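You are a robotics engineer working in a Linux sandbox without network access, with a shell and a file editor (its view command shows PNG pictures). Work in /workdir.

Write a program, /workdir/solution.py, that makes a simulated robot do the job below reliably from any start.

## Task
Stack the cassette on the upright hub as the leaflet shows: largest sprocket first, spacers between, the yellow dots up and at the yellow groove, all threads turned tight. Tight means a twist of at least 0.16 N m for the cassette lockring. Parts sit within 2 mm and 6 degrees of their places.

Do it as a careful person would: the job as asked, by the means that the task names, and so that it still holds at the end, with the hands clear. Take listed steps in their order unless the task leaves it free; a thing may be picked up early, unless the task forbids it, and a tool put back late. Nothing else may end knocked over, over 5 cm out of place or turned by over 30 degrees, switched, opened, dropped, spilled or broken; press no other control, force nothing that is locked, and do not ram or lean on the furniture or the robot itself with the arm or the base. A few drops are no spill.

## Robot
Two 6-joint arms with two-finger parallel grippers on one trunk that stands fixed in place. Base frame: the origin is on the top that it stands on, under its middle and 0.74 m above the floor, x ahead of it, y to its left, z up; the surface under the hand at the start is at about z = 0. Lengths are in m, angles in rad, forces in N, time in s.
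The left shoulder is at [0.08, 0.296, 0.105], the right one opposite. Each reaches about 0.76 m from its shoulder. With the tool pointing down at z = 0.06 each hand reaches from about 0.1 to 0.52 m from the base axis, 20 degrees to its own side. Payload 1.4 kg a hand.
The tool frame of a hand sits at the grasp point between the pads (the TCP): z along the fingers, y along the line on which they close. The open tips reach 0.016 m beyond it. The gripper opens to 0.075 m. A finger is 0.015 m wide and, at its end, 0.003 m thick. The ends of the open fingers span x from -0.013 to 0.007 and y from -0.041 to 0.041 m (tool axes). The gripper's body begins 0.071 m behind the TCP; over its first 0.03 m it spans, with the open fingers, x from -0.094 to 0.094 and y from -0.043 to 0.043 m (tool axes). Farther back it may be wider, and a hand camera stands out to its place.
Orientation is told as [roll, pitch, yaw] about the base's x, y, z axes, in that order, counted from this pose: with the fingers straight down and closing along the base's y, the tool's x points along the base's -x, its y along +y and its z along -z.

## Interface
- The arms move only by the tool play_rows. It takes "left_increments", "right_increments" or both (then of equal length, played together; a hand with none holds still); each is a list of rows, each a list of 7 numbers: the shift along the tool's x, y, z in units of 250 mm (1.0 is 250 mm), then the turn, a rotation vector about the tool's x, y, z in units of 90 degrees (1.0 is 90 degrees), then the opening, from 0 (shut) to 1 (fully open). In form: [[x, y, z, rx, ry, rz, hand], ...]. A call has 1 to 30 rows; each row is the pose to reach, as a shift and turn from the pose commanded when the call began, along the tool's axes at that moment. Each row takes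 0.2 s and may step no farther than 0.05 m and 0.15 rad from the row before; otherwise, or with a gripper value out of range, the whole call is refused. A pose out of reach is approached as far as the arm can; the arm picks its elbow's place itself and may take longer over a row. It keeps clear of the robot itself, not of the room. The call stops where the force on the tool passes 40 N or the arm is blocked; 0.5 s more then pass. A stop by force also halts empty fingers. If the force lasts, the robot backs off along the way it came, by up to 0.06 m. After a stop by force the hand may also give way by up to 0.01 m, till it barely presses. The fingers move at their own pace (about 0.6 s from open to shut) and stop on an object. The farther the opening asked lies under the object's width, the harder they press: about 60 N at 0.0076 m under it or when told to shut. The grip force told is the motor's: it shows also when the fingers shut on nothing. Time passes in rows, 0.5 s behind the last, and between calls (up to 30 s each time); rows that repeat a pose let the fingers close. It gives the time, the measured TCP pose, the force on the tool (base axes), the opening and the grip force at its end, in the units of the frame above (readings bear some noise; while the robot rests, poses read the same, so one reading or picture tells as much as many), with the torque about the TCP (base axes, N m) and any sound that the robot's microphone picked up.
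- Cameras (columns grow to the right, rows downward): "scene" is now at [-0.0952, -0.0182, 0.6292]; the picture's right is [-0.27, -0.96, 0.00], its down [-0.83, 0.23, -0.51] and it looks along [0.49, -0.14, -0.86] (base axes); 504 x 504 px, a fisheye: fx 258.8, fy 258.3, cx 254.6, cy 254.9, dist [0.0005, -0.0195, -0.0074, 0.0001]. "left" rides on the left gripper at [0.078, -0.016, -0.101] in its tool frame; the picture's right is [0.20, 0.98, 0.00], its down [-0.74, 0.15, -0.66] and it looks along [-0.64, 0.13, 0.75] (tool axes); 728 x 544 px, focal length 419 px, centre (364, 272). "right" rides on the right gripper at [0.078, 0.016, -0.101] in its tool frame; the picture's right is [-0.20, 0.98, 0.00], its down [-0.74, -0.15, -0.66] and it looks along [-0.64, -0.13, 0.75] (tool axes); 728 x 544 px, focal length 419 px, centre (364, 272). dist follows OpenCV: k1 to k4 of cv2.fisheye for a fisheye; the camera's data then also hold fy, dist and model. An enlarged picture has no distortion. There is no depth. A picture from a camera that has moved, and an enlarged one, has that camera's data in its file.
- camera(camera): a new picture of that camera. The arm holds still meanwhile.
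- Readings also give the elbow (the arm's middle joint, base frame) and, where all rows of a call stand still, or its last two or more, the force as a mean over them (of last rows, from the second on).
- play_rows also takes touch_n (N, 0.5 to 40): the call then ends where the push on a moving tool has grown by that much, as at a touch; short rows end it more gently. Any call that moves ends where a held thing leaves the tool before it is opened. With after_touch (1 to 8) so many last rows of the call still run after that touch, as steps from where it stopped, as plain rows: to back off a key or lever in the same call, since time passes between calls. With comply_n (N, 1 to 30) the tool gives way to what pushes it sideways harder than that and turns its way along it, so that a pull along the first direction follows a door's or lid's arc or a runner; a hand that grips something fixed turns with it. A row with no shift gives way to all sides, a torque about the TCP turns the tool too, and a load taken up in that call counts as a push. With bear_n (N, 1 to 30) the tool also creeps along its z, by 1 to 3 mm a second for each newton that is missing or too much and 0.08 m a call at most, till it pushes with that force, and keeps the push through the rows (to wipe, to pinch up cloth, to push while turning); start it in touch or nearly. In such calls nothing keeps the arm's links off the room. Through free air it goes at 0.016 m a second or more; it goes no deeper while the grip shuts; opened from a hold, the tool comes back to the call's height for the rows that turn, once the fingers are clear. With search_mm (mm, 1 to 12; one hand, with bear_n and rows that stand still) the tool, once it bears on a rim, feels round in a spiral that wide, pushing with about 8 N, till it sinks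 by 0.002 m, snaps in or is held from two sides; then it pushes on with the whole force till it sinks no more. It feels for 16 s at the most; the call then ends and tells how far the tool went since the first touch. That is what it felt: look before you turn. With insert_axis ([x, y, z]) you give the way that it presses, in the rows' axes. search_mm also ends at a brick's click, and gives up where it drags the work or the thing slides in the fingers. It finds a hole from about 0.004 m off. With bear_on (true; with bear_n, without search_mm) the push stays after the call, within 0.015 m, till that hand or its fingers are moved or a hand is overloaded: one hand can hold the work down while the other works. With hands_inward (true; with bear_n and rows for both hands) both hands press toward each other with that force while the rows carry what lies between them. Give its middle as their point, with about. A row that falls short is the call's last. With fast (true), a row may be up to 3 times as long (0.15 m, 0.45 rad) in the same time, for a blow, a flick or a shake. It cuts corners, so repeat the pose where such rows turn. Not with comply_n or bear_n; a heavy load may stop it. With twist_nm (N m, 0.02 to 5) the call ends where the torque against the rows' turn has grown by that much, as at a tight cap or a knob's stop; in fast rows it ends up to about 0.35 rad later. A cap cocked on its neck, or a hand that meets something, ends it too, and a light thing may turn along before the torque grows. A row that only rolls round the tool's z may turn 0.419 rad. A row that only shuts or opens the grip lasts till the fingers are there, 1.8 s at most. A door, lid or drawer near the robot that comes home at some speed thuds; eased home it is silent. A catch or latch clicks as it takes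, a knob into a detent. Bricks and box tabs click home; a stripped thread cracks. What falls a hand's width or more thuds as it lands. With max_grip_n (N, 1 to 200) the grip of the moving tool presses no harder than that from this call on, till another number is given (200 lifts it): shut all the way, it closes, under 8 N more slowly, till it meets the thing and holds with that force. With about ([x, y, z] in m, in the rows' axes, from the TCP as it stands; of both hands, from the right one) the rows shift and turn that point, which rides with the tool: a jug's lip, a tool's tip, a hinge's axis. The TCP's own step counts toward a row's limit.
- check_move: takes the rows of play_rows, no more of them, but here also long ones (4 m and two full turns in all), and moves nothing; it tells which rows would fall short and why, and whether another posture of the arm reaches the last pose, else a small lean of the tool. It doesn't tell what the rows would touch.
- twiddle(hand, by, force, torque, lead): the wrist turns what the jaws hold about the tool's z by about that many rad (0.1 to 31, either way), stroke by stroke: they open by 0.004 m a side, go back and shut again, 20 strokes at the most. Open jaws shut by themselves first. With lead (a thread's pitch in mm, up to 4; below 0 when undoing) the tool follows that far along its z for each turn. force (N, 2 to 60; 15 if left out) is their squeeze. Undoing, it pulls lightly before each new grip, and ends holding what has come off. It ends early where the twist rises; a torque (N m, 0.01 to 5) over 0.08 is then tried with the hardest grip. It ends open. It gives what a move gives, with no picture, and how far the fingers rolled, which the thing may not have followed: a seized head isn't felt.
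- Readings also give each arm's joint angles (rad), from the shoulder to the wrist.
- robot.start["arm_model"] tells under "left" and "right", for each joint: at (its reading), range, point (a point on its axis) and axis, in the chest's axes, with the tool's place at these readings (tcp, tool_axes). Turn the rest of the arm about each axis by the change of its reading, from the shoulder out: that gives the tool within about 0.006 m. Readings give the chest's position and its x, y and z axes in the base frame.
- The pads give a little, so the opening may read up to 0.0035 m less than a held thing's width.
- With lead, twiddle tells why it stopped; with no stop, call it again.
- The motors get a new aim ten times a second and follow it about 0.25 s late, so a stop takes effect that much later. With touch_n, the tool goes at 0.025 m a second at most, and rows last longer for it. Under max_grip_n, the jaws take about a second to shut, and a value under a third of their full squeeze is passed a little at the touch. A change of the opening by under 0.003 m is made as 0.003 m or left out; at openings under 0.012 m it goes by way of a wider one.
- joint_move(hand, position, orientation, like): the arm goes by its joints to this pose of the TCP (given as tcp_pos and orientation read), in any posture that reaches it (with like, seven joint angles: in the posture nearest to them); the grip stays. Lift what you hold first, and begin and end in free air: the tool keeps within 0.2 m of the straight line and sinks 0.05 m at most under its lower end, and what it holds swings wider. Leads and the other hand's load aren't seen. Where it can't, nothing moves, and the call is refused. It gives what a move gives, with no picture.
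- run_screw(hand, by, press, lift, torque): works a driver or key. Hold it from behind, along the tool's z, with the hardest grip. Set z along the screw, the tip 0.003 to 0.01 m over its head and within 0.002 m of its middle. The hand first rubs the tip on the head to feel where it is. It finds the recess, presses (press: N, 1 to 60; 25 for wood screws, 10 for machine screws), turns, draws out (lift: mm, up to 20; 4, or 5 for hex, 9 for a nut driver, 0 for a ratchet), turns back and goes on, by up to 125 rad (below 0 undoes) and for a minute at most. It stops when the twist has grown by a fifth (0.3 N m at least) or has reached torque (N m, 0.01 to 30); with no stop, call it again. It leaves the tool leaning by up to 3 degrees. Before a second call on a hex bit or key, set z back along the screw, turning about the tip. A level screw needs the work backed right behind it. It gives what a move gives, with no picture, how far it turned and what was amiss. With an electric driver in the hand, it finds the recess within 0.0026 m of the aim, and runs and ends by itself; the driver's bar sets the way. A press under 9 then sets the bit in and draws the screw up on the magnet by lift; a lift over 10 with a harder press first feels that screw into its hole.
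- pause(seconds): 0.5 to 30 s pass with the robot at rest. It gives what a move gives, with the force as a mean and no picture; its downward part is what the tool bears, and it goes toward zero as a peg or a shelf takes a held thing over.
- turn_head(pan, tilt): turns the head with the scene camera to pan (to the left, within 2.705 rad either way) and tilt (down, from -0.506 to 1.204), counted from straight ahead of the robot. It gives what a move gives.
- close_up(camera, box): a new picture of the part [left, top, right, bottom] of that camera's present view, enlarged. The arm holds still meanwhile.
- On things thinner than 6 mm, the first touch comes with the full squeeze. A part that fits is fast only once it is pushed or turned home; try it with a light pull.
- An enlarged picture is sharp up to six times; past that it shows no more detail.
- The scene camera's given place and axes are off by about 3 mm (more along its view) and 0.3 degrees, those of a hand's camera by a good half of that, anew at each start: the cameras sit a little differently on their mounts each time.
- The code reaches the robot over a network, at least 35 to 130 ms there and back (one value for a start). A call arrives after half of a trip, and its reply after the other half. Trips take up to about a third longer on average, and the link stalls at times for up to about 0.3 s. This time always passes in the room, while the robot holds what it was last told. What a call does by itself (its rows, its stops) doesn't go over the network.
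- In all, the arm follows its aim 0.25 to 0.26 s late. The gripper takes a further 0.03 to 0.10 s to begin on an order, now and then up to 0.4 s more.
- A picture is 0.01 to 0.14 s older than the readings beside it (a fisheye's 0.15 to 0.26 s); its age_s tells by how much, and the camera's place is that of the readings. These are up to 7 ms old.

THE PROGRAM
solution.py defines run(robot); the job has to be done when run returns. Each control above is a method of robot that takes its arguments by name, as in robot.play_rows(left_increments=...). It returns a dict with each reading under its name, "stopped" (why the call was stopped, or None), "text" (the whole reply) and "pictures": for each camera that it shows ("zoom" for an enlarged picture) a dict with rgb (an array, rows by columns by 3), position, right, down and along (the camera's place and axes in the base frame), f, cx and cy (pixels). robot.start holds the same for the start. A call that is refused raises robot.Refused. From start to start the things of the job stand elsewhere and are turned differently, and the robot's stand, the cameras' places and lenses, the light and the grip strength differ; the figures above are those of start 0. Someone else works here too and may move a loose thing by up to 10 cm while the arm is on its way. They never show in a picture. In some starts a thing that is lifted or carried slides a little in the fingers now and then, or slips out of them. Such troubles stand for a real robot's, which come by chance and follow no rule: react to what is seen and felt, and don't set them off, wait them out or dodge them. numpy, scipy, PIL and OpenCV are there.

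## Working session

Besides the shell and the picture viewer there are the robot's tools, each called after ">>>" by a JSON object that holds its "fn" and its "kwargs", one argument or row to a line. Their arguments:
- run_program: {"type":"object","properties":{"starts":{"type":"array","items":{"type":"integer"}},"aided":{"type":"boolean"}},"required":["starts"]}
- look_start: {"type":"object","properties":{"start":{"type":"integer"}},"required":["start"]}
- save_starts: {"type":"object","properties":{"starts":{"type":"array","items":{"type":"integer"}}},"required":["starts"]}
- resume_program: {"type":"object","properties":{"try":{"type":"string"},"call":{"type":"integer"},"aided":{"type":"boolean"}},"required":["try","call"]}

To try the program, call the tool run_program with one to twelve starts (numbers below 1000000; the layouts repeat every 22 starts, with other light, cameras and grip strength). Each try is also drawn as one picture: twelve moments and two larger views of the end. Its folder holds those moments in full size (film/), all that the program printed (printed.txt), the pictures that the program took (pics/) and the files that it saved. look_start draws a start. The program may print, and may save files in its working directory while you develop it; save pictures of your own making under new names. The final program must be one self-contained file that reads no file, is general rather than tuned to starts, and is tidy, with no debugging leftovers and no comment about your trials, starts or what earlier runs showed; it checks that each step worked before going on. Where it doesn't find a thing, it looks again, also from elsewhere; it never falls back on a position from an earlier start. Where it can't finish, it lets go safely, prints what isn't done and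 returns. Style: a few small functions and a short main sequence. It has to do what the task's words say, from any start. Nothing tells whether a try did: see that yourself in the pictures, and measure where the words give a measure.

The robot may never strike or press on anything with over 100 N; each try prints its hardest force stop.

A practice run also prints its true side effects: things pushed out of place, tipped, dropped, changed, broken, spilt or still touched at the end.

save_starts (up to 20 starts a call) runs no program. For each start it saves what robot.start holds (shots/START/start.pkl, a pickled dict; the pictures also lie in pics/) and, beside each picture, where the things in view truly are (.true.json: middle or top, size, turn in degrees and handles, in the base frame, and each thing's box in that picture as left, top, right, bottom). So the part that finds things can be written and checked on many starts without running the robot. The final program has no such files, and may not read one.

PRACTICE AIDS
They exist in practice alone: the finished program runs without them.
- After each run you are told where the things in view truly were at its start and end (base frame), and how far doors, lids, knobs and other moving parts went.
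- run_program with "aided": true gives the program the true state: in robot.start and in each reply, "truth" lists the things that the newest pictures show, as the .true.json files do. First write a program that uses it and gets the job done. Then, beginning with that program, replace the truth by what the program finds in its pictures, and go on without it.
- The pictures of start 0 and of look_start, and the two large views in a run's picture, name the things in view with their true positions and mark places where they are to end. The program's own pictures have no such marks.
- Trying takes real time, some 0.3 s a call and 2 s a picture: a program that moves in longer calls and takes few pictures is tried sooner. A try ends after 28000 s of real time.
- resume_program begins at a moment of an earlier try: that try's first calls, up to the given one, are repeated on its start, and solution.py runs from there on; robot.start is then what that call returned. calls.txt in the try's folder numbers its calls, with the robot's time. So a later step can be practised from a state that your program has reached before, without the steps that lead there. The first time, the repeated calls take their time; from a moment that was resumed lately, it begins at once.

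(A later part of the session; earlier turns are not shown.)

```bash
cd /workdir; cat src/f_bench.py src/g_plan.py src/h_rack.py
```

```text
class Bench:
    """Where the things are and how far the work has got."""

    def __init__(self, robot):
        self.robot = robot
        self.hub = self.rack = self.board = self.clutter = self.picture = None
        self.parts = cassette()
        self.racked, self.stacked = [part for part in self.parts if part.peg is None], []
        self.arms = left, right = Arm(robot, "left", self.obstacles), Arm(robot, "right", self.obstacles)
        left.other, right.other = right, left

    def slot(self, part):
        """The pose that a sprocket has in the rack with its dot at the top."""
        place = [(3 - TEETH.index(part.teeth)) * SLOT_PITCH, 0, RACK_FLOOR + part.radius - 0.0003]
        return self.rack @ pose(place) @ turn(Y, -np.pi / 2)

    def note_racked(self, part, T):
        """Takes the rack's place and a sprocket's roll from that sprocket's pose."""
        part.rolled = -np.arctan2(T[2, 1], T[2, 0])
        self.rack = turn(Z, np.arctan2(-T[1, 2], -T[0, 2]))
        self.rack = moved(self.rack, T[:3, 3] - self.slot(part)[:3, 3])

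    def things(self):
        solids = [("hub", post(self.hub[:3, 3], 0.0175, 0, HUB_HEIGHT)),
                  ("flange", post(self.hub[:3, 3], 0.035, 0, HUB_HEIGHT + SHOULDER - 0.006)),
                  ("foot", Solid(lifted(self.hub, -HUB_HEIGHT), [0.055, 0.055, 0.01])),
                  ("rack", Solid(self.rack, [*RACK_HALF, 0.028])), ("board", Solid(self.board, [*BOARD_HALF, 0.03]))]
        solids += [(part.name, part.disc(self.slot(part))) for part in self.racked]
        return solids + [("hub", part.disc(lifted(self.hub, part.seat))) for part in self.stacked if part.teeth]

    def obstacles(self):
        room = [("room", Solid(pose(place), [9, 9, 9])) for place in (-9 * Z, 9.7 * X, 9.82 * Y)]
        if self.clutter is None:
            return room + [("unknown", Solid(pose(0.63 * X), [0.5, 9, 0.18]))]
        return room + [("clutter", self.clutter)] + self.things()

    def hub_model(self):
        """What shows of the hub, with the topmost sprocket on it."""
        top = [part for part in self.stacked if part.teeth][-1:]
        rims = [placed(beside_hub(part.model[:1], -part.seat), pose(part.seat * Z))[0] for part in top]
        return hub_model(-self.stacked[-1].seat - SPACER / 2 if top else 0.036) + rims

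    def look(self, point=None, size=None):
        """A picture from the head, enlarged to a square of that size round the point."""
        if point is None:
            self.picture = self.robot.camera(camera="scene")["pictures"]["scene"]
            return View(self.picture)
        return View(enlarge(self.robot, "scene", self.picture, camera_pose(self.picture), point, size))

    def find_hub(self, view):
        for spot in yellow_spots(view):
            close, model = self.look(spot, 0.19), hub_model()
            fit = close.fit(model, close.slide(model, pose(spot) @ turn(Z, np.pi), 0.025), [0.01] * 3 + [0.001] * 3)
            fit = close.fit(model, close.at_height(fit.place, HUB_HEIGHT), [0.01, 0.01, 0.0001, 0.001, 0.001, 0.003])
            if fit.share > 0.55:
                return fit.place
        return None

    def survey(self):
        """Finds hub, rack and board, turning the head if need be."""
        self.arms[0].park()
        self.arms[1].park(OUT_OF_SIGHT)
        for pan in (-0.3, -0.8, 0.2):
            self.robot.turn_head(pan=pan, tilt=1.0)
            self.robot.pause(seconds=0.5)
            view = self.look()
            wood = colours(view, 0.012)["wood"]
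            (rack, rack_match), (board, board_match) = find_plank(wood, RACK_HALF, 0.06), find_plank(wood, BOARD_HALF)
            self.hub = self.find_hub(view) if self.hub is None else self.hub
            self.rack, self.board = rack if rack_match > 0.6 else self.rack, board if board_match > 0.6 else self.board
            if not any(thing is None for thing in (self.hub, self.rack, self.board)):
                self.clutter = Clutter(view, [solid for _, solid in self.things()])
                return
        raise Trouble("hub, rack and board were not all found")


# ---------------------------------------------------------------- choosing grips (tool poses in a part's frame)

ENOUGH_ROOM, LEAST_ROOM, WORTHLESS = 0.02, 0.005, -0.2
PINCH_DEPTH, PINCH_OPENING = 0.014, 0.02
STEP = np.radians(5)
ANGLES, SKEWS, SLOT_LEANS = STEP * np.arange(-26, 27), 3 * STEP * np.arange(-7, 8), (0, 0.12, -0.12)
LEANS, AROUND = np.radians([7.5, 10, 12.5, 15, 20, 25, 30, 35, 40, 45]), np.radians(np.arange(-180, 180, 10))
STROKE = np.radians(np.arange(0, 140, 10))
HOVER, HIGH_HOVER = 0.024, 0.04


def least_room(arm, poses, width, near):
    return np.minimum(arm.room(arm.inverse(np.array(poses)), width, [near]).min(0), ENOUGH_ROOM)


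def worth(room):
    return room + 30 * np.minimum(room - LEAST_ROOM, 0)


def best(values):
    return np.unravel_index(values.argmax(), values.shape)


def pinch(part, angle, skew, side):
    """A grip on a sprocket's faces; the hand comes from angle, and the tips lie skew farther round the rim."""
    back, across = polar(1, angle), np.multiply.outer(side, Z)
    axes = np.stack([np.cross(back, across), across, -back], -1)
    return pose(polar(part.radius - PINCH_DEPTH, angle + skew) + 0.016 * back, axes)


def drawn_back(part, grip):
    """The pose in which the fingers of a pinch have just left the sprocket."""
    way = unit((grip @ pose(0.016 * Z))[..., :3, 3] * (1, 1, 0))
    corner = apply(grip, np.array([(0.007, 0, 0.016), (-0.005, 0, 0.016), (-0.02, 0, 0), (-0.04, 0, -0.025)]))
    ahead = (corner * way[..., None, :]).sum(-1)
    inside = np.maximum((part.radius + 0.012) ** 2 - (corner**2).sum(-1) + ahead**2, 0)
    return moved(grip, way * (np.sqrt(inside) - ahead * (inside > 0)).max(-1)[..., None])


def out_of_slot(part, lean, share=1.0):
    """Lifts a sprocket, in its slot's axes, by that share of the way out; leaning it lets the wrist reach higher."""
    bottom = -part.radius * X
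    return pose(bottom + np.multiply.outer(share, 0.021 * X)) @ turn(Y, lean * np.square(share)) @ pose(-bottom)


def room_to_lift(arm, part, slot, grips):
    """For each of the leans."""
    return np.array([least_room(arm, [slot @ out_of_slot(part, lean) @ grips], PLATE, part.name) - 0.03 * abs(lean)
                     for lean in SLOT_LEANS])


def pinch_rooms(bench, arm, part):
    """All pinches (by skew, side and angle) and the room that they leave in the slot, on the way out and at the hub."""
    skew, side, angle = np.meshgrid(SKEWS, (1, -1), ANGLES, indexing="ij")
    grips, slot, low = pinch(part, angle, skew, side), bench.slot(part), lifted(bench.hub, part.seat + 0.005)
    away = drawn_back(part, grips)
    in_slot = least_room(arm, [slot @ grips, slot @ away], PINCH_OPENING, part.name)
    at_hub = least_room(arm, [lifted(bench.hub, HIGH_HOVER) @ grips, low @ grips, low @ away], 0.006, "hub")
    return grips, in_slot, np.minimum(in_slot, room_to_lift(arm, part, slot, grips).max(0)), at_hub


def plan_pinch(bench, part):
    """The next thing to do with a sprocket in the rack: an arm, a pinch in the slot's axes and a turn.

    With no turn the sprocket goes to the hub. Else it has to be turned in its slot first, since no
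    hand can both take it out and put it on with the dot at the groove."""
    rooms = [(arm, *pinch_rooms(bench, arm, part)) for arm in bench.arms]
    rolls = np.subtract.outer(ANGLES, ANGLES) - part.rolled
    effort = np.where(abs(rolls) > STEP / 2, 0.005 + 0.003 * abs(rolls), 0) + 0.003 * SKEWS[:, None, None, None] ** 2
    ways = []
    for arm, grips, _, out, at_hub in rooms:
        value = worth(np.minimum(out[..., :, None], at_hub[..., None, :])) - effort
        ways.append((value.max(), arm, grips[best(value)[:3]], rolls[best(value)[2:]]))
    value, arm, grip, needed = max(ways, key=lambda way: way[0])
    if value < WORTHLESS:
        raise Trouble(f"no hand can take {part.name} from the rack to the hub")
    return (arm, grip, 0) if abs(needed) <= STEP / 2 else plan_roll(part, rooms, needed)


def plan_roll(part, rooms, needed):
    strokes = []
    for (arm, grips, in_slot, _, _), steps in itertools.product(rooms, range(1, int(abs(needed) / STEP) + 2)):
        room = np.lib.stride_tricks.sliding_window_view(in_slot, steps + 1, -1).min(-1)
        angle = min(steps * STEP, abs(needed))
        value = worth(room) - 0.001 * SKEWS[:, None, None] ** 2 + 0.03 * angle / abs(needed)
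        skew, side, first = best(value)
        strokes.append((value.max(), arm, grips[skew, side, first + steps * (needed < 0)], np.sign(needed) * angle))
    value, arm, grip, angle = max(strokes, key=lambda stroke: stroke[0])
    if value < WORTHLESS:
        raise Trouble(f"no hand can turn {part.name} in its slot")
    return arm, grip, angle


def edge_grip(angle, lean, below):
    """A grip across a flat part's rim with the fingers' lower corners, which reach that far below its middle."""
    lean = np.asarray(lean, float)
    inward = np.minimum(below / np.tan(2 * lean), 0.004)
    touch = np.stack([0.006 - below * np.sin(lean) - inward * np.cos(lean), 0 * lean,
                      0.015 - below * np.cos(lean) + inward * np.sin(lean)], -1)
    return turn(Z, angle) @ turn(Y, -lean) @ DOWN @ pose(-touch)


def edge_grips(part):
    """By lean and angle: across two teeth of a sprocket, or beside the rib that carries a ring."""
    below = 0.0025 if part.seat < -0.006 else 0.002
    if not part.teeth:
        return edge_grip(AROUND[part.threaded | (abs(np.sin(AROUND)) < 0.9)], LEANS[:, None], below)
    tips = polar(part.radius, np.pi / 2 + np.arange(part.teeth) * 2 * np.pi / part.teeth)
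    across = np.roll(tips, part.teeth // 2, 0)
    first, second = np.r_[tips, across], np.r_[across, tips]
    x, y, _ = (first - second).T
    return pose((first + second) / 2) @ edge_grip(np.arctan2(-x, y), LEANS[:, None], below)


def wide_enough(part):
    return 2 * part.radius + 0.008


def room_at_hub(bench, arm, part, grips):
    return least_room(arm, [lifted(bench.hub, height) @ grips for height in (HOVER + 0.006, part.seat)], wide_enough(part), "hub")


def free_turn(rooms):
    """From the room at each of the clockwise steps of STROKE: how far the hand can go."""
    return STROKE[np.cumprod(np.array(rooms[1:]) > 0.01, 0).sum(0)]


def plan_edge_grip(bench, part):
    """An arm, its grip at the board, and how far a ring is best turned on the way to the hub."""
    grips, peg = edge_grips(part), bench.board @ part.peg
    turns = turn(Z, [0] if part.teeth else AROUND)
    ways = []
    for arm in bench.arms:
        at_peg = least_room(arm, [peg @ grips, lifted(peg, 0.03) @ grips], wide_enough(part), "board")
        at_hub = room_at_hub(bench, arm, part, turns[:, None, None] @ grips)
        value = worth(np.minimum(at_peg, at_hub)) + 0.2 * (at_peg + at_hub) - 0.03 * abs(LEANS[:, None] - 0.44)
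        value -= 0.001 * sum(norm(arm.inverse(T @ grips)[..., 4:], axis=-1) for T in (peg, bench.hub @ turns[:, None, None]))
        if part.threaded:
            value += 0.02 * np.sqrt(free_turn([np.roll(at_hub, k, 0) for k in range(len(STROKE))]))
        elif not part.teeth:
            value -= 0.01 * grips[..., 0, 1] ** 8
        ways.append((value.max(), arm, grips[best(value)[1:]], turns[best(value)[0]]))
    value, arm, grip, turned = max(ways, key=lambda way: way[0])
    if value < WORTHLESS:
        raise Trouble(f"no hand can take {part.name} from the board to the hub")
    return arm, grip, turned


# ---------------------------------------------------------------- calibrating an arm

def direction(arm, point, aside, elevation):
    """From the point up toward the arm's shoulder, turned aside by that angle."""
    x, y, _ = arm.base - point
    return polar(np.cos(elevation), np.arctan2(y, x) + aside) + np.sin(elevation) * Z


def fitted_error(arm, hub, sightings):
    def misses(error):
        tools = [links(arm.base + error[6:], q + error[:6])[-1] for q, _, _ in sightings]
        return np.concatenate([weight @ untwist(inv(tool @ seen) @ hub) for tool, (_, seen, weight) in zip(tools, sightings)]
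                              + [error / ERROR_SPREAD])
    return optimize.least_squares(misses, arm.error, x_scale=ERROR_SPREAD, loss="soft_l1").x


def calibrate(bench, arm):
    """Finds the arm's errors from three looks at the hub, so that it has the hub where the head sees it."""
    middle, sightings = bench.hub[:3, 3] - 0.01 * Z, []
    for aside, elevation in ((0, 0.9), (0.9, 0.6), (-0.9, 0.6), (0, 0.5), (0.5, 1.0), (-0.5, 1.0)):
        arm.travel(arm.vantage(middle, direction(arm, middle, aside, elevation), 0.17))
        view = arm.look(middle, 0.09 if sightings else 0.14)
        fit = view.find(cap_model(), hub_model(), bench.hub, 0.03, [0.008] * 3 + [0.03 if sightings else 0.08] * 3)
        if fit.share > 0.5:
            doubt = inv(fit.firmness) + np.diag(np.square([0.0005] * 3 + [0.012] * 3))
            sightings.append((joints(arm.base, arm.reading), inv(arm.tool) @ fit.place, inv(np.linalg.cholesky(doubt))))
            arm.error = fitted_error(arm, bench.hub, sightings)
        if len(sightings) == 3:
            return
    raise Trouble(f"the {arm.hand} camera does not find the hub")


# ---------------------------------------------------------------- taking a sprocket from the rack

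def spot_racked(bench, arm, part, guess, near):
    """The pose of a sprocket in its slot, seen from close to the tool pose near."""
    arm.travel(arm.vantage(guess[:3, 3], bench.rack[:3, :3] @ (-0.5, 0, 1), 0.1 + 1.6 * part.radius, near=near), FULL_OPENING)
    view = arm.look(guess[:3, 3], 2 * part.radius + 0.04)
    fit = view.find(part.mark, sprocket_model(part.teeth, guess[2, :3]), guess, 0.02, [0.006] * 3 + [0.03, 0.03, 0.08])
    if fit.share < 0.48:
        raise Trouble(f"{part.name} is not seen in the rack")
    return fit.place


def pinch_racked(arm, part, slot, grip):
    """Gives the slot's pose as the hand has felt it."""
    arm.travel(slot @ drawn_back(part, grip), PINCH_OPENING)
    arm.move(slot @ grip, 0.012, rest=1)
    arm.settle(slot @ grip, height=0.0012)
    arm.grip(0)
    arm.relax()
    if not part.fits(arm.width):
        raise Trouble(f"the fingers have missed {part.name}")
    return arm.tool @ inv(grip)


def roll_in_slot(arm, part, slot, grip, angle):
    """Turns a pinched sprocket just clear of the slot's floor, and lets it stand again."""
    down = slot @ turn(Z, angle)
    arm.follow([*lifted(slot, 0.005) @ turn(Z, np.linspace(0, angle, int(abs(angle) / 0.1) + 2)) @ grip] + [down @ grip] * 2)
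    part.rolled += angle
    arm.grip(PINCH_OPENING)
    arm.move(down @ drawn_back(part, grip), 0.012)


def lift_from_slot(bench, arm, part, slot, grip):
    way = slot @ out_of_slot(part, SLOT_LEANS[room_to_lift(arm, part, slot, grip).argmax()], np.arange(6) / 5) @ grip
    try:
        arm.follow(way[1:])
        arm.settle(way[-1], 0.002, 0.002)
    except Trouble:
        arm.move(slot @ grip, 0.005)
        raise
    bench.racked.remove(part)
    arm.take(part, turn(Z, -part.rolled) @ grip, way)


def fetch_racked(bench, part):
    """Gives the arm that holds the sprocket."""
    for _ in range(8):
        arm, grip, angle = plan_pinch(bench, part)
        arm.other.park()
        expected = bench.slot(part) @ turn(Z, part.rolled)
        seen = spot_racked(bench, arm, part, expected, bench.slot(part) @ drawn_back(part, grip))
        bench.note_racked(part, seen)
        if norm(untwist(inv(expected) @ seen) / [0.02, 0.02, 0.02, 0.1, 0.1, 0.06]) > 1:
            continue
        slot = pinch_racked(arm, part, seen @ turn(Z, -part.rolled), grip)
        if not angle:
            lift_from_slot(bench, arm, part, slot, grip)
            return arm
        roll_in_slot(arm, part, slot, grip, angle)
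    raise Trouble(f"{part.name} could not be turned in the rack")


# ---------------------------------------------------------------- taking a part from the board

def spot_flat(arm, part, guess, reach):
    """The pose of a part that lies level; a ring keeps the turn of the guess."""
    view = arm.look(guess[:3, 3], 2 * part.radius + 2 * reach)
    fit = view.find(part.mark, part.model, guess, reach, [reach / 4] * 3 + [0.03, 0.03, 0.06])
    if fit.share < 0.45:
        raise Trouble(f"{part.name} is not seen in its place")
    return level(fit.place) if part.teeth else pose(fit.place[:3, 3], guess[:3, :3])


def fetch_pegged(bench, part):
    """Gives the arm that holds the part."""
    arm, grip, turned = plan_edge_grip(bench, part)
    arm.other.park()
    peg = bench.board @ part.peg
    arm.travel(lifted(peg, 0.03) @ grip, wide_enough(part))
    seen = spot_flat(arm, part, peg, 0.022)
    bench.board = moved(bench.board, seen[:3, 3] - peg[:3, 3])
    arm.follow([*line(arm.aim, lifted(seen, 0.008) @ grip, 0.01), *line(lifted(seen, 0.008) @ grip, seen @ grip, 0.004)])
    arm.settle(seen @ grip)
    arm.grip(0)
    arm.relax()
    way = lifted(arm.aim, np.arange(6) * 0.006)
    arm.follow(way[1:])
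    if not part.fits(arm.width):
        raise Trouble(f"the fingers have missed {part.name}")
    arm.take(part, turned @ grip, way)
    return arm
```

```bash
cd /workdir; cat src/i_hub.py; cat dev.py; cat solution.py; cat tmp/sum.sh tmp/ld.py tmp/m.py tmp/ck.py tmp/ed.py
```

```text
# ---------------------------------------------------------------- putting a part on the hub

PUSH, ON_RIM = 0.006, 0.0006


def wiggle(arm, goal, radius, dither, circles):
    """Takes the held part to goal while it circles and turns to and fro, since it sticks under a plain push."""
    share = np.arange(1, 10 * circles + 1) / (10 * circles)
    start, angle = arm.aim @ inv(arm.hold), 2 * np.pi * circles * share
    way = start @ twist(np.outer(np.minimum(share * circles, 1), untwist(inv(start) @ goal)))
    radii = radius * np.sqrt(abs(np.sin(np.pi * share)))
    arm.follow(way @ pose(polar(radii, angle)) @ turn(Z, dither * np.sin(2 * angle)) @ arm.hold)


def height_over(arm, hub):
    return (inv(hub) @ arm.held)[2, 3]


def lower(arm, hub, height):
    """Takes the held part down the hub's axis, and takes up the soft joints' lag on the way."""
    for above in (0.009, 0.005, 0.002, 0):
        arm.move(arm.lag @ lifted(hub, height + above) @ arm.hold, 0.006, rest=1)


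def slip_on(arm, hub, depth):
    """Works the held part down the hub to that depth; gives the height that it got to."""
    height, stuck = 0.003, 0
    lower(arm, hub, height)
    lag = arm.lag
    while height > depth and stuck < (3 if -0.004 > height > depth + 0.006 else 1 + (height > -0.004)):
        wiggle(arm, lag @ lifted(hub, height - PUSH), 0.001 * (1 + stuck), 0.025 + 0.012 * stuck, 1 + stuck)
        before, height = height, height_over(arm, hub)
        stuck = 0 if height < before - 0.002 else stuck + 1
    return height


def find_hub_again(bench, view, reach):
    fit = view.find(cap_model(), bench.hub_model(), bench.hub, reach, [0.004] * 3 + [0.02] * 3)
    if fit.share < 0.35:
        raise Trouble("the hub is not seen")
    return fit.place


def watchers(bench, idle):
    """Ways to look at the hub: from the head and, if it finds a place for that, from the idle hand."""
    top = bench.hub[:3, 3]
    try:
        idle.travel(idle.vantage(top, direction(idle, top, 0, 0.85), 0.3, 0.35))
        error = bench.hub @ inv(find_hub_again(bench, idle.look(top - 0.02 * Z, 0.17), 0.012))
    except Trouble:
        idle.park()
        return [bench.look]

    def look(point, size):
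        view = idle.look(point, size)
        return View(view.picture, error @ view.place)
    return [bench.look, look]


def seen_pinch(arm, looks, guess, height_doubt):
    """The hold as the watchers see it; each of them is in doubt about the distance."""
    part, firmness, pull = arm.part, np.diag(np.array([0.01, 0.01, height_doubt, 0.1, 0.1, 0.1]) ** -2), np.zeros(6)
    for look in looks:
        view = look(guess[:3, 3], 2 * part.radius + 0.05)
        fit = view.find(part.model, part.model, guess, 0.012, [0.003] * 3 + [0.05, 0.05, 0.03])
        if fit.share > 0.4:
            depth = np.r_[0.01 * (inv(guess) @ view.place)[:3, 3], 0, 0, 0]
            weight = inv(inv(fit.firmness) + np.outer(depth, depth) + np.diag(np.repeat([0.0003, 0.005], 3) ** 2))
            firmness, pull = firmness + weight, pull + weight @ untwist(inv(guess) @ fit.place)
    if not pull.any():
        raise Trouble(f"{part.name} is not seen in the hand")
    return inv(guess @ twist(np.linalg.solve(firmness, pull))) @ arm.tool


def put_on_pinched(bench, arm):
    """The hand's own camera sees a pinched sprocket edge on, so the other cameras line it up."""
    part, hub = arm.part, bench.hub
    arm.travel(lifted(hub, HIGH_HOVER) @ arm.hold)
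    looks = watchers(bench, arm.other)
    arm.move(arm.lag @ lifted(hub, 0.02) @ arm.hold, rest=2)
    arm.hold = seen_pinch(arm, looks, arm.held, 0.003)
    for _ in range(4):
        height = slip_on(arm, hub, part.seat + 0.005)
        if height < -0.007:
            hold, down = arm.hold, level(arm.held)
            arm.part = None
            arm.follow(lifted(down, np.array([0.002, 0.004, 0.004])) @ hold, 0.012)
            return arm.move(lifted(down, 0.004) @ drawn_back(part, hold), 0.006)
        arm.move(lifted(arm.aim, PUSH / 2), rest=2)
        arm.hold = seen_pinch(arm, looks, lifted(arm.held, ON_RIM - height_over(arm, hub)), 0.0005)
        arm.move(lifted(arm.aim, 0.014), 0.005)
    raise Trouble(f"{part.name} does not go on the hub")


def line_up(bench, arm):
    """Goes over the hub and looks at it and the held part with the hand's camera; gives the hub's pose."""
    part = arm.part
    arm.travel(lifted(bench.hub, HOVER + 0.006 * part.threaded) @ arm.hold)
    view = arm.look(bench.hub[:3, 3] + 0.008 * Z, 0.11)
    held = view.find(part.mark, part.model, arm.held, 0.005, [0.002] * 3 + [0.04, 0.04, 0.06])
    if held.share < 0.35:
        raise Trouble(f"{part.name} is not seen in the hand")
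    unturned = turn(Z, 0 if part.teeth else heading(inv(held.place) @ arm.held))
    arm.hold = inv(held.place @ unturned) @ arm.tool
    return find_hub_again(bench, view, 0.012)


def feel_rim(arm, hub):
    """The height that the held part reads when it is set down beside the middle, on the hub's rim."""
    lower(arm, moved(hub, 0.004 * X), 0.004)
    arm.move(lifted(arm.aim, -0.003 - PUSH), 0.003, rest=1)
    height = height_over(arm, hub)
    arm.move(lifted(arm.aim, 0.014), 0.005)
    return height


def let_go(arm, rise):
    arm.part = None
    arm.relax()
    arm.grip(min(arm.width + 0.01, FULL_OPENING))
    arm.move(lifted(arm.aim, rise), 0.008)


def put_on_by_edge(bench, arm):
    part, hub = arm.part, line_up(bench, arm)
    on = feel_rim(arm, hub) - 0.0013 if part.seat > -0.002 else max(-0.0045, part.seat + 0.002)
    if slip_on(arm, hub, max(on, part.seat + 0.001) if part.seat > -0.002 else part.seat + 0.001) > on:
        raise Trouble(f"{part.name} does not go on the hub")
    let_go(arm, 0.012 - part.seat)


def find_stacked(bench, part):
    """How the part lies on the hub, in the hub's frame."""
    guess, model = lifted(bench.hub, part.seat), beside_hub(part.model, -part.seat)
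    view = bench.look(guess[:3, 3], 2 * part.radius + 0.05)
    fit = view.find(model, model, guess, 0.008, [0.002] * 3 + [0.03, 0.03, 0.02])
    if fit.share < 0.35:
        raise Trouble(f"{part.name} is not seen on the hub")
    sight = fit.place[:3, 3] - view.place[:3, 3]
    return inv(bench.hub) @ moved(fit.place, sight * ((bench.hub - fit.place)[:2, 3] @ sight[:2]) / (sight[:2] @ sight[:2]))


# ---------------------------------------------------------------- the lockring

ON_THREAD, LEAD, TIGHT = 0.008, 0.00106, 0.35


def stroke(bench, arm, press=0.0):
    """Turns the held lockring clockwise as far as the hand can go; tells whether the twist has stopped it."""
    span = free_turn(room_at_hub(bench, arm, arm.part, turn(Z, -STROKE) @ arm.hold))
    angles = np.linspace(0, span, int(span / 0.05) + 2)[1:]
    way = lifted(arm.aim @ inv(arm.hold), -press - angles * LEAD / (2 * np.pi)) @ turn(Z, -angles)
    reason = arm.play(way @ arm.hold, twist_nm=TIGHT)
    if reason and "torque" not in reason:
        raise Trouble("the hand was held up at the lockring")
    return bool(reason)


def turn_back(arm, hub, hold, height):
    angles = np.linspace(heading(inv(hub) @ arm.aim @ inv(hold)), 0, 20)
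    arm.follow(lifted(hub, height) @ turn(Z, angles) @ hold)


def start_thread(bench, arm):
    """Presses the lockring on the hub, gives it a first turn, and pulls to feel whether the thread has taken it."""
    hub = line_up(bench, arm)
    lower(arm, hub, ON_THREAD + 0.0025)
    wiggle(arm, arm.lag @ lifted(hub, ON_THREAD - 0.004), 0.001, 0, 1)
    if stroke(bench, arm):
        turn_back(arm, hub, arm.hold, ON_THREAD)
        raise Trouble("the lockring jams on its thread")
    low = arm.tool
    arm.move(lifted(arm.aim, (low - arm.aim)[2, 3] + 0.007), 0.003, rest=1)
    if (arm.tool - low)[2, 3] > 0.003:
        raise Trouble("the lockring does not catch its thread")
    arm.move(low, 0.003)


def tighten(bench, arm):
    """Stroke by stroke, till the twist has stopped two in a row."""
    part, hold, stops = arm.part, arm.hold, 0
    ring = pose(arm.held[:3, 3], bench.hub[:3, :3])
    for _ in range(60):
        let_go(arm, 0.003)
        if stops == 2:
            return arm.move(lifted(arm.aim, 0.02), 0.008)
        turn_back(arm, ring, hold, 0.003)
        with contextlib.suppress(Trouble):
            ring = spot_flat(arm, part, ring, 0.008)
            arm.move(ring @ hold, 0.004)
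            arm.settle(ring @ hold)
            arm.grip(0)
            arm.relax()
            if part.fits(arm.width):
                arm.part, arm.hold = part, inv(ring) @ arm.tool
                stops = stops + 1 if stroke(bench, arm, 0.001) else 0
    raise Trouble("the lockring does not get tight")


# ---------------------------------------------------------------- the job

def draw_back(arm):
    arm.part = None
    arm.play([arm.aim] * 2, np.clip(arm.width + 0.012, PINCH_OPENING, FULL_OPENING))
    arm.play(line(arm.aim, arm.aim @ pose(-0.04 * Z), 0.01))


def start_over(bench):
    """Draws the empty hands back, and looks where things are now."""
    for arm in bench.arms:
        draw_back(arm)
    bench.survey()


def lift_off(bench, arm):
    """Takes the held part straight up, if it is at the hub."""
    x, y, z = (inv(bench.hub) @ arm.held)[:3, 3]
    if np.hypot(x, y) < 0.03 and z < HOVER:
        arm.move(lifted(arm.aim, HOVER + PUSH - z), 0.005)
    arm.other.park()


def stack(bench, part):
    fetch, put_on = (fetch_racked, put_on_pinched) if part.peg is None else (fetch_pegged, start_thread if part.threaded else put_on_by_edge)
    arm = retry(4, lambda: fetch(bench, part), lambda: start_over(bench))
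    retry(2 if part.peg is None else 6, lambda: put_on(bench, arm), lambda: lift_off(bench, arm))
    if part.threaded:
        tighten(bench, arm)
    bench.stacked.append(part)
    with contextlib.suppress(Trouble):
        arm.other.park()
    arm.park()
    arm.other.park()
    return find_stacked(bench, part)


def prepare(bench):
    for arm in bench.arms:
        arm.rise()
    bench.survey()
    for arm in bench.arms[::-1]:
        arm.other.park()
        calibrate(bench, arm)


def put_back(bench, arm):
    lift_off(bench, arm)
    arm.travel(arm.way_back[0] @ arm.hold)
    arm.follow(np.repeat(arm.lag @ arm.way_back @ arm.hold, 2, 0))


def give_up(bench, trouble):
    """Puts back what a hand holds, takes the hands away and tells what is missing."""
    for arm in bench.arms:
        with contextlib.suppress(Trouble):
            if arm.part:
                put_back(bench, arm)
        draw_back(arm)
    print(f"Stopped: {trouble}. Not done: {bench.parts[len(bench.stacked)].name} and all that comes after it.")


def run(robot):
    bench = Bench(robot)
    try:
        prepare(bench)
        for part in bench.parts:
            stack(bench, part)
        print("The cassette is stacked and the lockring is tight.")
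    except Trouble as trouble:
        give_up(bench, trouble)
"""dev harness: logging, overlays, checkpoints"""
import sys; sys.path.insert(0,'/workdir')
import main,pickle,time,os,glob,inspect
from main import *
np.set_printoptions(precision=2,suppress=True,linewidth=220)
class S: n=0;t=0;pic=0;truth={};keep=True;t0=time.time()
def note(*a): print(f'[{S.n} {S.t:.0f}s {time.time()-S.t0:.0f}r]',*a,file=open('log.txt','a'))
def mm(T): 
    v=untwist(T);return f'{(v[:3]*1000).round(1)} {np.degrees(v[3:]).round(1)}'
class Rec:
    def __init__(s,robot): s.r=robot;s.start=robot.start;s.Refused=robot.Refused;s.see(robot.start)
    def see(s,r):
        for t in r.get('truth',[]) or []: S.truth[t.get('name')]=t
    def __getattr__(s,name):
        if name.startswith('__'): raise AttributeError(name)
        f=getattr(s.r,name)
        def g(**k):
            r=f(**k);S.n+=1;S.t=r.get('time',S.t);s.see(r)
            if name=='play_rows' and 'out of reach' in r['text']: note('  !!',[l for l in r['text'].split('\n') if 'out of reach' in l])
            snd=[l for l in r['text'].split('\n') if 'sound' in l or 'heard' in l]
            if r.get('stopped') or snd: note('  !!',name,r.get('stopped'),snd)
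            return r
        return g
    def __reduce__(s): return (int,())
_fit=View.fit
def overlay(view,model,Ts):
    im=cv2.cvtColor(view.picture['rgb'],cv2.COLOR_RGB2BGR).copy()
    for T,c in zip(Ts,((255,128,0),(0,0,255))):
        for name,e in model:
            for u,v in view.outline(e,T)[1].clip(-999,3000): cv2.circle(im,(int(round(u*8)),int(round(v*8))),6,c,-1,cv2.LINE_AA,3)
    return im
def report(self,model,guess,f):
    g=guess.reshape(-1,4,4);g=g[len(g)//2]
    who=inspect.stack()[2].function;S.pic+=1
    note(f'f{S.pic:03d}',who,'share',round(f.share,2),'off',mm(inv(g)@f.place),'at',(f.place[:3,3]*1000).round(1))
    cv2.imwrite(f'f{S.pic:03d}_{who}.jpg',overlay(self,model,[g,f.place]),[1,90])
    if S.keep: pickle.dump((dict(self.picture,rgb=cv2.imencode('.png',self.picture['rgb'])[1]),self.place,guess,f.place),open(f'f{S.pic:03d}.pkl','wb'))
def fit(self,model,guess,*a,**k):
    f=_fit(self,model,guess,*a,**k)
    if not S.inside: report(self,model,guess,f)
    return f
def find(self,mark,model,guess,*a,**k):
    S.inside=True;f=_find(self,mark,model,guess,*a,**k);S.inside=False
    report(self,model,guess,f)
    return f
_find=View.find;S.inside=False
View.fit=fit;View.find=find
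def state(a,msg=''):
    note(msg,a.hand,'P',(a.tool[:3,3]*1000).round(1),'lag',((a.tool[:3,3]-a.aim[:3,3])*1000).round(1),np.degrees(untwist(a.tool@inv(a.aim))[3:]).round(1),'F',a.reply[a.hand+'_wrist_force'],'w',round(a.width*1000,1),a.reply[a.hand+'_gripper_force'])
import copyreg,types
def checkpoint(name,bench,**extra):
    ms=[(p.model,p.mark) for p in bench.parts]
    for p in bench.parts: p.model=p.mark=None
    pickle.dump((S.n,S.pic,bench,extra),open(f'ck_{name}.pkl','wb'));note('CHECKPOINT',name,'call',S.n)
    for p,m in zip(bench.parts,ms): p.model,p.mark=m
def restore(robot,run,name):
    path=sorted(glob.glob(f'/workdir/runs/{run}*/ck_{name}.pkl'))[0]
    S.n,S.pic,bench,extra=pickle.load(open(path,'rb'));bench.robot=robot
    for a in bench.arms: a.robot=robot;a.__dict__.setdefault('barred',[]);a.__dict__.setdefault('part',None);a.__dict__.setdefault('hold',np.eye(4))
    for p,q in zip(bench.parts,cassette()): p.__dict__.update(dict(q.__dict__,rolled=p.rolled))
    return bench,extra
def spy(name):
    if not hasattr(main,name): return
    f=getattr(main,name)
    def g(*a,**k):
        t=time.time();r=f(*a,**k)
        if name=='plan_pinch':
            arm,grip,angle=r;back=-grip[:3,2];tip=(grip@pose(0.016*Z))[:3,3]
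            note('plan',a[1].teeth,arm.hand,'from',round(np.degrees(np.arctan2(back[1],back[0]))),'tip',round(np.degrees(np.arctan2(tip[1],tip[0]))),'side',round(grip[2,1]),'turn',round(np.degrees(angle)),'rolled',round(np.degrees(a[1].rolled),1),round(time.time()-t,1))
        elif name=='plan_edge_grip':
            arm,grip,T=r;note('plan',a[1].name,arm.hand,'lean',round(np.degrees(np.arccos(-grip[2,2]))),'head',round(np.degrees(np.arctan2(grip[1,2],grip[0,2]))),'turn',round(np.degrees(heading(T))),round(time.time()-t,1))
        elif name=='slip_on': note('slip_on ->',round(r*1000,1),'depth',round(a[2]*1000,1))
        elif name=='stroke': note('stroke',r,'part',mm(inv(a[0].hub)@a[1].held),'M',a[1].reply[a[1].hand+'_ft_torque'],'w',round(a[1].width*1000,1))
        elif name=='feel_rim': note('rim',round(r*1000,1))
        elif name=='wiggle':
            arm,grip=a[0],a[0].hold;hub=inspect.stack()[1].frame.f_locals.get('hub')
            if hub is not None: note('  wiggle',a[4],'part',mm(inv(hub)@arm.tool@inv(grip)),'aim',mm(inv(hub)@arm.aim@inv(grip)),'F',arm.reply[arm.hand+'_wrist_force'],'w',round(arm.width*1000,1))
        elif name=='find_stacked': note('STACKED',a[1].name,None if r is None else mm(lifted(r,-a[1].seat)))
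        elif name=='calibrate': note('error',a[1].hand,np.degrees(a[1].error[:6]),a[1].error[6:]*1000)
        elif name=='seen_pinch': note('grip change',mm(a[0].hold@inv(r)))
        else:
            for x in list(a)+(list(r) if isinstance(r,tuple) else []):
                if isinstance(x,Arm): state(x,name)
        return r
    setattr(main,name,g);globals()[name]=g
for n in ('plan_pinch','pinch_racked','roll_in_slot','lift_from_slot','plan_edge_grip','slip_on','wiggle','find_stacked','calibrate','seen_pinch','fetch_pegged','feel_rim','stroke','start_thread','let_go'): spy(n)

_init=Trouble.__init__
def tinit(self,*a):
    _init(self,*a);note('  ?? trouble',a,[f.function for f in inspect.stack()[1:7] if f.function not in('g','<lambda>','retry')])
Trouble.__init__=tinit
_play=Arm.play
def play(self,poses,*a,**k):
    r=_play(self,poses,*a,**k)
    if S.verbose: state(self,'   '+inspect.stack()[2].function+'/'+inspect.stack()[3].function)
    return r
Arm.play=play;S.verbose=False
import sys; sys.path.insert(0,'/workdir')
from dev import *
import resource,traceback
_stack=main.stack
def stack(bench,part):
    checkpoint(str(bench.parts.index(part)),bench);return _stack(bench,part)
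main.stack=stack
_give=main.give_up
def give(bench,e):
    note('TROUBLE',e,[x.name for x in traceback.extract_tb(e.__traceback__) if x.name not in('g','<lambda>','retry')][2:]);checkpoint('end',bench);_give(bench,e)
main.give_up=give
def run(robot):
    main.run(Rec(robot))
    note('mem',resource.getrusage(0).ru_maxrss//1024,'cpu',time.process_time())
for r in /workdir/runs/$1*; do echo == $(basename $r) $(grep -c STACKED $r/log.txt) stacked; grep -h "STACKED" $r/log.txt | python3 -c "
import sys,re
o=[]
for l in sys.stdin:
    v=re.findall(r'\[([^\]]*)\]',l)
    if len(v)<3: o.append('None');continue
    p=list(map(float,v[1].split()));a=list(map(float,v[2].split()));o.append(f'{p[2]:.1f}/{(a[0]**2+a[1]**2)**.5:.0f}')
print(' '.join(o))"; grep -h "TROUBLE\|mem\|!!\|??" $r/log.txt | cut -c1-160; done
import sys; sys.path.insert(0,'/workdir')
import pickle,glob,cv2,numpy as np
from main import *
import dev
View.fit=dev._fit;View.find=dev._find
from dev import overlay,mm
def ld(run,n):
    p,place,guess,fit=pickle.load(open(sorted(glob.glob(f'/workdir/runs/{run}*/f{n:03d}.pkl'))[0],'rb'))
    p['rgb']=cv2.imdecode(p['rgb'],1);return View(p,place),guess,fit
def rect(v,T,half=0.08,n=700,z=0):
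    s=np.linspace(-half,half,n);g=np.stack(np.meshgrid(-s,-s,z,indexing='ij'),-1)[:,:,0]
    px=v.pixels(apply(T,g)).astype(np.float32)
    return cv2.remap(v.picture['rgb'][...,::-1].copy(),px[...,0],px[...,1],cv2.INTER_CUBIC)
"""montage: python3 tmp/m.py cols width run:fit ... or paths"""
import sys,glob,cv2,numpy as np
cols,w=int(sys.argv[1]),int(sys.argv[2]);ims=[]
for a in sys.argv[3:]:
    if ':' in a:
        r,n=a.split(':');a=(sorted(glob.glob(f'/workdir/runs/{r}*/pics/{n[1:]}_*.png')) if n[0]=='p' else sorted(glob.glob(f'/workdir/runs/{r}*/f{int(n):03d}_*.jpg')))[0]
    im=cv2.imread(a);h=w*3//4;s=min(w/im.shape[1],h/im.shape[0]);im=cv2.resize(im,None,fx=s,fy=s,interpolation=cv2.INTER_AREA)
    c=np.zeros((h,w,3),np.uint8);c[:im.shape[0],:im.shape[1]]=im[:h,:w];cv2.putText(c,a.split('_start')[-1][:26],(3,14),0,.5,(0,255,255),1);ims.append(c)
while len(ims)%cols: ims.append(0*ims[0])
cv2.imwrite('/workdir/tmp/a.png',np.vstack([np.hstack(ims[i:i+cols]) for i in range(0,len(ims),cols)]))
import sys; sys.path.insert(0,'/workdir');sys.path.insert(0,'/workdir/tmp')
from ld import *
import dev,time
dev.note=lambda *a:None
def ck(run,name='end'): return dev.restore(None,run,name)[0]
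def why(arm,q,width=None,near=()):
    plate=Solid(pose(arm.base*(1,1,0)),[.034,.093,.049]);q=np.array([q]);width=width or max(arm.width,arm.opening)
    upper,fore,camera,grip=arm.balls(q,width,arm.error);hand,fingers=grip[:,:-14],grip[:,-14:]
    load=carried(arm.forward(q)@inv(arm.hold),arm.part.balls() if arm.part and not near else np.zeros((0,4)))
    parts=dict(upper=upper,fore=fore,cam=camera,hand=hand,fing=fingers);out={'play':0.005+0.15*np.minimum(q-LOW,HIGH-q).min()}
    if load.shape[1]: parts['load']=load
    other=arm.other.body()
    for k,b in parts.items():
        for n,s in arm.obstacles():
            if not (k=='fing' and n in near): out[f'{k}/{n}']=min(out.get(f'{k}/{n}',9),s.gap(b)[0])
        if not near: out[k+'/other']=gap_between(b,other)[0]-0.015
    upper,fore,camera,grip=arm.balls(q,width,0*arm.error);parts.update(upper=upper,fore=fore,cam=camera,hand=grip[:,:-14],fing=grip[:,-14:])
    for k,b in parts.items():
        if k in('hand','fing','load'): out[k+'/foot']=plate.gap(b)[0]-.011;out[k+'/upper']=gap_between(b,upper)[0]-.011
        out[k+'/pole']=TRUNK.gap(b)[0]
    out['cam/foot']=plate.gap(camera)[0]-.002;out['cam/upper']=gap_between(camera,upper)[0]-.002
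    return round(float(arm.room(q,width,near)[0])*1000,1),[(k,round(float(v)*1000,1)) for k,v in sorted(out.items(),key=lambda kv:kv[1])[:4]]
def sub(p,*pairs):
    p='/workdir/'+p;s=open(p).read()
    for a,b in pairs:
        assert s.count(a)==1,(p,a,s.count(a))
        s=s.replace(a,b)
    open(p,'w').write(s)
def between(p,a,b,new):
    p='/workdir/'+p;s=open(p).read();i=s.index(a);j=s.index(b,i) if b else len(s)
    open(p,'w').write(s[:i]+new+s[j:])
```

```bash
cd /workdir; ls runs | tail -9; r=$(ls -d runs/041*123); grep -n "spacer 8\|spacer 7\|spacer 6" $r/log.txt | head; awk '/plan spacer 8/{f=1} f' $r/log.txt | cut -c1-200 | head -70
```

```text
040_start128
041_start110
041_start111
041_start115
041_start119
041_start123
041_start125
041_start126
041_start128
211:[413 897s 1115r] plan spacer 6 right lean 25 head -10 turn -130 0.4
222:[437 942s 1165r] STACKED spacer 6 [-0.  -0.2  0.5] [-0.1  0.9  0. ]
240:[468 1012s 1240r] plan spacer 7 right lean 25 head -30 turn -110 0.5
251:[491 1056s 1297r] STACKED spacer 7 [-0.  -0.1  0.2] [-0.1  0.9 -0. ]
270:[528 1136s 1364r] plan spacer 8 right lean 25 head -30 turn -110 0.5
279:[545 1170s 1457r]   ?? trouble ('spacer 8 does not go on the hub',) ['put_on_by_edge', 'stack', 'stack', 'run']
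287:[556 1191s 1533r]   ?? trouble ('spacer 8 does not go on the hub',) ['put_on_by_edge', 'stack', 'stack', 'run']
294:[566 1209s 1553r]   ?? trouble ('spacer 8 does not go on the hub',) ['put_on_by_edge', 'stack', 'stack', 'run']
300:[575 1222s 1574r]   ?? trouble ('spacer 8 does not go on the hub',) ['put_on_by_edge', 'stack', 'stack', 'run']
307:[585 1240s 1636r]   ?? trouble ('spacer 8 does not go on the hub',) ['put_on_by_edge', 'stack', 'stack', 'run']
[528 1136s 1364r] plan spacer 8 right lean 25 head -30 turn -110 0.5
[530 1142s 1369r] f084 spot_flat share 0.98 off [ 0.9 -4.2 -0.8] [ 0.2  0.  -0. ] at [ 373.1 -450.6   25.4]
[537 1153s 1379r] f085 line_up share 0.83 off [0.7 0.7 0.9] [-0.5 -0.7  0. ] at [309.8 -83.7 186.2]
[537 1153s 1379r] f086 find_hub_again share 0.62 off [-0.2 -0.7 -0.5] [-0.5  0.1  0.4] at [311.8 -80.7 161.5]
[542 1160s 1385r]   wiggle 1 part [-0.2  0.6 -1.7] [-0.1  0.5 -0.4] aim [-0.7 -0.5 -2. ] [-0.   0.6 -0.1] F [0.5, 0.4, 0.6] w 39.0
[543 1163s 1396r]   wiggle 1 part [-0.6  0.3 -3.7] [-0.2  0.8 -0.2] aim [-0.7 -0.4 -6.7] [-0.   0.6 -0.1] F [0.1, 1.0, 2.4] w 39.0
[544 1166s 1418r]   wiggle 1 part [ 0.  -0.3 -3.9] [-0.5  1.1 -0.3] aim [-0.8 -0.4 -8.7] [-0.   0.6 -0.1] F [0.2, -0.9, 3.7] w 39.0
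[545 1170s 1457r]   wiggle 2 part [-1.   0.5 -3.8] [-0.2  1.  -0.7] aim [-0.8 -0.4 -8.9] [-0.   0.6 -0.1] F [-2.8, -1.7, 0.9] w 39.0
[545 1170s 1457r] slip_on -> -3.8 depth -6.2
[545 1170s 1457r]   ?? trouble ('spacer 8 does not go on the hub',) ['put_on_by_edge', 'stack', 'stack', 'run']
[548 1173s 1465r] f087 line_up share 0.88 off [ 0.1 -0.1  0. ] [ 0.  -0.1  0. ] at [311.4 -81.7 185.2]
[548 1173s 1465r] f088 find_hub_again share 0.64 off [-0.4 -0.2 -0.5] [ 0.2 -0.3 -0.3] at [311.9 -81.3 161.5]
[553 1181s 1471r]   wiggle 1 part [ 0.   0.1 -1.4] [-0.1  0.  -0.2] aim [-0.1  0.2 -1. ] [-0.2  0.1  0. ] F [0.9, 2.1, 1.2] w 39.0
[554 1184s 1482r]   wiggle 1 part [-0.1 -0.6 -3.8] [-0.5  0.4 -0.2] aim [-0.1  0.2 -5.4] [-0.2  0.1  0. ] F [-1.0, -1.1, -0.2] w 39.0
[555 1186s 1499r]   wiggle 1 part [ 0.1 -0.7 -3.9] [-0.6  0.5 -0.3] aim [-0.1  0.1 -7.8] [-0.2  0.1  0. ] F [-0.5, 0.1, 2.3] w 39.0
[556 1191s 1532r]   wiggle 2 part [-0.4 -0.2 -4. ] [-0.7  0.6 -0.3] aim [-0.1  0.1 -7.9] [-0.2  0.1  0. ] F [0.5, 0.7, 2.6] w 39.0
[556 1191s 1532r] slip_on -> -4.0 depth -6.2
[556 1191s 1533r]   ?? trouble ('spacer 8 does not go on the hub',) ['put_on_by_edge', 'stack', 'stack', 'run']
[559 1194s 1540r] f089 line_up share 0.87 off [ 0.   0.3 -0.1] [ 0.1 -0.1  0. ] at [312.1 -82.2 187.1]
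[559 1194s 1540r] f090 find_hub_again share 0.61 off [-0.6  0.1 -0.2] [-1.1  0.3  0.5] at [312.1 -81.6 161.8]
[564 1202s 1547r]   wiggle 1 part [-1.9 -1.   0.9] [-0.5  0.2  0. ] aim [-0.9 -0.9 -2.5] [-0.2  0.   0.1] F [-0.3, -0.6, 0.8] w 39.0
[565 1204s 1549r]   wiggle 1 part [-1.5 -1.4  1.2] [-0.7  0.7 -0.1] aim [-0.9 -0.9 -4.6] [-0.2  0.   0.1] F [2.0, 0.4, 4.9] w 39.0
[566 1209s 1553r]   wiggle 2 part [-2.8 -2.6  1.1] [-0.7  1.2 -0.1] aim [-0.9 -0.9 -4.3] [-0.2  0.   0.1] F [-1.6, -1.7, -0.1] w 39.0
[566 1209s 1553r] slip_on -> 1.1 depth -6.2
[566 1209s 1553r]   ?? trouble ('spacer 8 does not go on the hub',) ['put_on_by_edge', 'stack', 'stack', 'run']
[569 1212s 1556r] f091 line_up share 0.87 off [-0.1 -0.2  0.1] [-0.1  0.1  0. ] at [312.  -80.4 185.5]
[569 1212s 1557r] f092 find_hub_again share 0.58 off [ 0.3 -0.7 -0.3] [-0.6  0.4  0.2] at [311.2 -80.7 161.7]
[574 1219s 1563r]   wiggle 1 part [-0.3  0.6 -2.3] [-0.2  0.1 -0.3] aim [-0.2  0.3 -2.8] [-0.2  0.3 -0.2] F [0.6, 0.6, 0.9] w 39.0
[575 1222s 1574r]   wiggle 1 part [-0.9  0.1 -4. ] [-0.6  0.9 -0.5] aim [-0.2  0.3 -8.1] [-0.2  0.3 -0.2] F [0.0, -0.6, 3.0] w 39.0
[575 1222s 1574r] slip_on -> -4.0 depth -6.2
[575 1222s 1574r]   ?? trouble ('spacer 8 does not go on the hub',) ['put_on_by_edge', 'stack', 'stack', 'run']
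[578 1225s 1581r] f093 line_up share 0.83 off [-0.1  0.1 -0.2] [0.1 0.  0. ] at [311.8 -81.4 186.5]
[578 1225s 1581r] f094 find_hub_again share 0.6 off [-0.1  0.1 -0.4] [-1.1  0.2  0.6] at [311.6 -81.5 161.6]
[583 1233s 1587r]   wiggle 1 part [-0.  -0.4 -3.5] [-0.1  0.6 -0.3] aim [ 1.7 -0.5 -2.7] [-0.2  0.3 -0.3] F [0.8, 0.5, 0.8] w 39.0
[584 1235s 1601r]   wiggle 1 part [-0.6 -0.5 -4. ] [-0.5  1.3 -1. ] aim [ 1.7 -0.4 -9.2] [-0.2  0.3 -0.3] F [0.7, -0.4, 2.4] w 39.0
[585 1240s 1636r]   wiggle 2 part [-0.2 -0.9 -4. ] [-0.8  1.4 -0.7] aim [ 1.7 -0.4 -9.7] [-0.2  0.3 -0.3] F [0.9, 0.9, 3.9] w 39.0
[585 1240s 1636r] slip_on -> -4.0 depth -6.2
[585 1240s 1636r]   ?? trouble ('spacer 8 does not go on the hub',) ['put_on_by_edge', 'stack', 'stack', 'run']
[588 1243s 1643r] f095 line_up share 0.85 off [-0.1  0.1  0.1] [-0.1  0.   0. ] at [311.9 -81.8 186.5]
[588 1243s 1643r] f096 find_hub_again share 0.6 off [-0.  -0.1 -0.2] [-0.9  0.3  0.5] at [311.5 -81.3 161.8]
[593 1251s 1649r]   wiggle 1 part [-0.4 -0.  -3.3] [-0.1  0.1 -0.3] aim [-1.2  0.7 -1.4] [-0.1  0.1 -0.1] F [0.3, 1.1, 1.3] w 39.0
[594 1254s 1661r]   wiggle 1 part [-1.  -0.1 -4.2] [-0.4  0.3 -0.4] aim [-1.2  0.8 -7.7] [-0.1  0.1 -0.1] F [0.3, 0.0, 2.1] w 39.0
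[594 1254s 1661r] slip_on -> -4.2 depth -6.2
[594 1254s 1661r]   ?? trouble ('spacer 8 does not go on the hub',) ['put_on_by_edge', 'stack', 'stack', 'run']
[594 1254s 1661r] TROUBLE spacer 8 does not go on the hub ['stack', 'put_on_by_edge']
[594 1254s 1661r] CHECKPOINT end call 594
[601 1269s 1691r] mem 242 cpu 77.015307338
```

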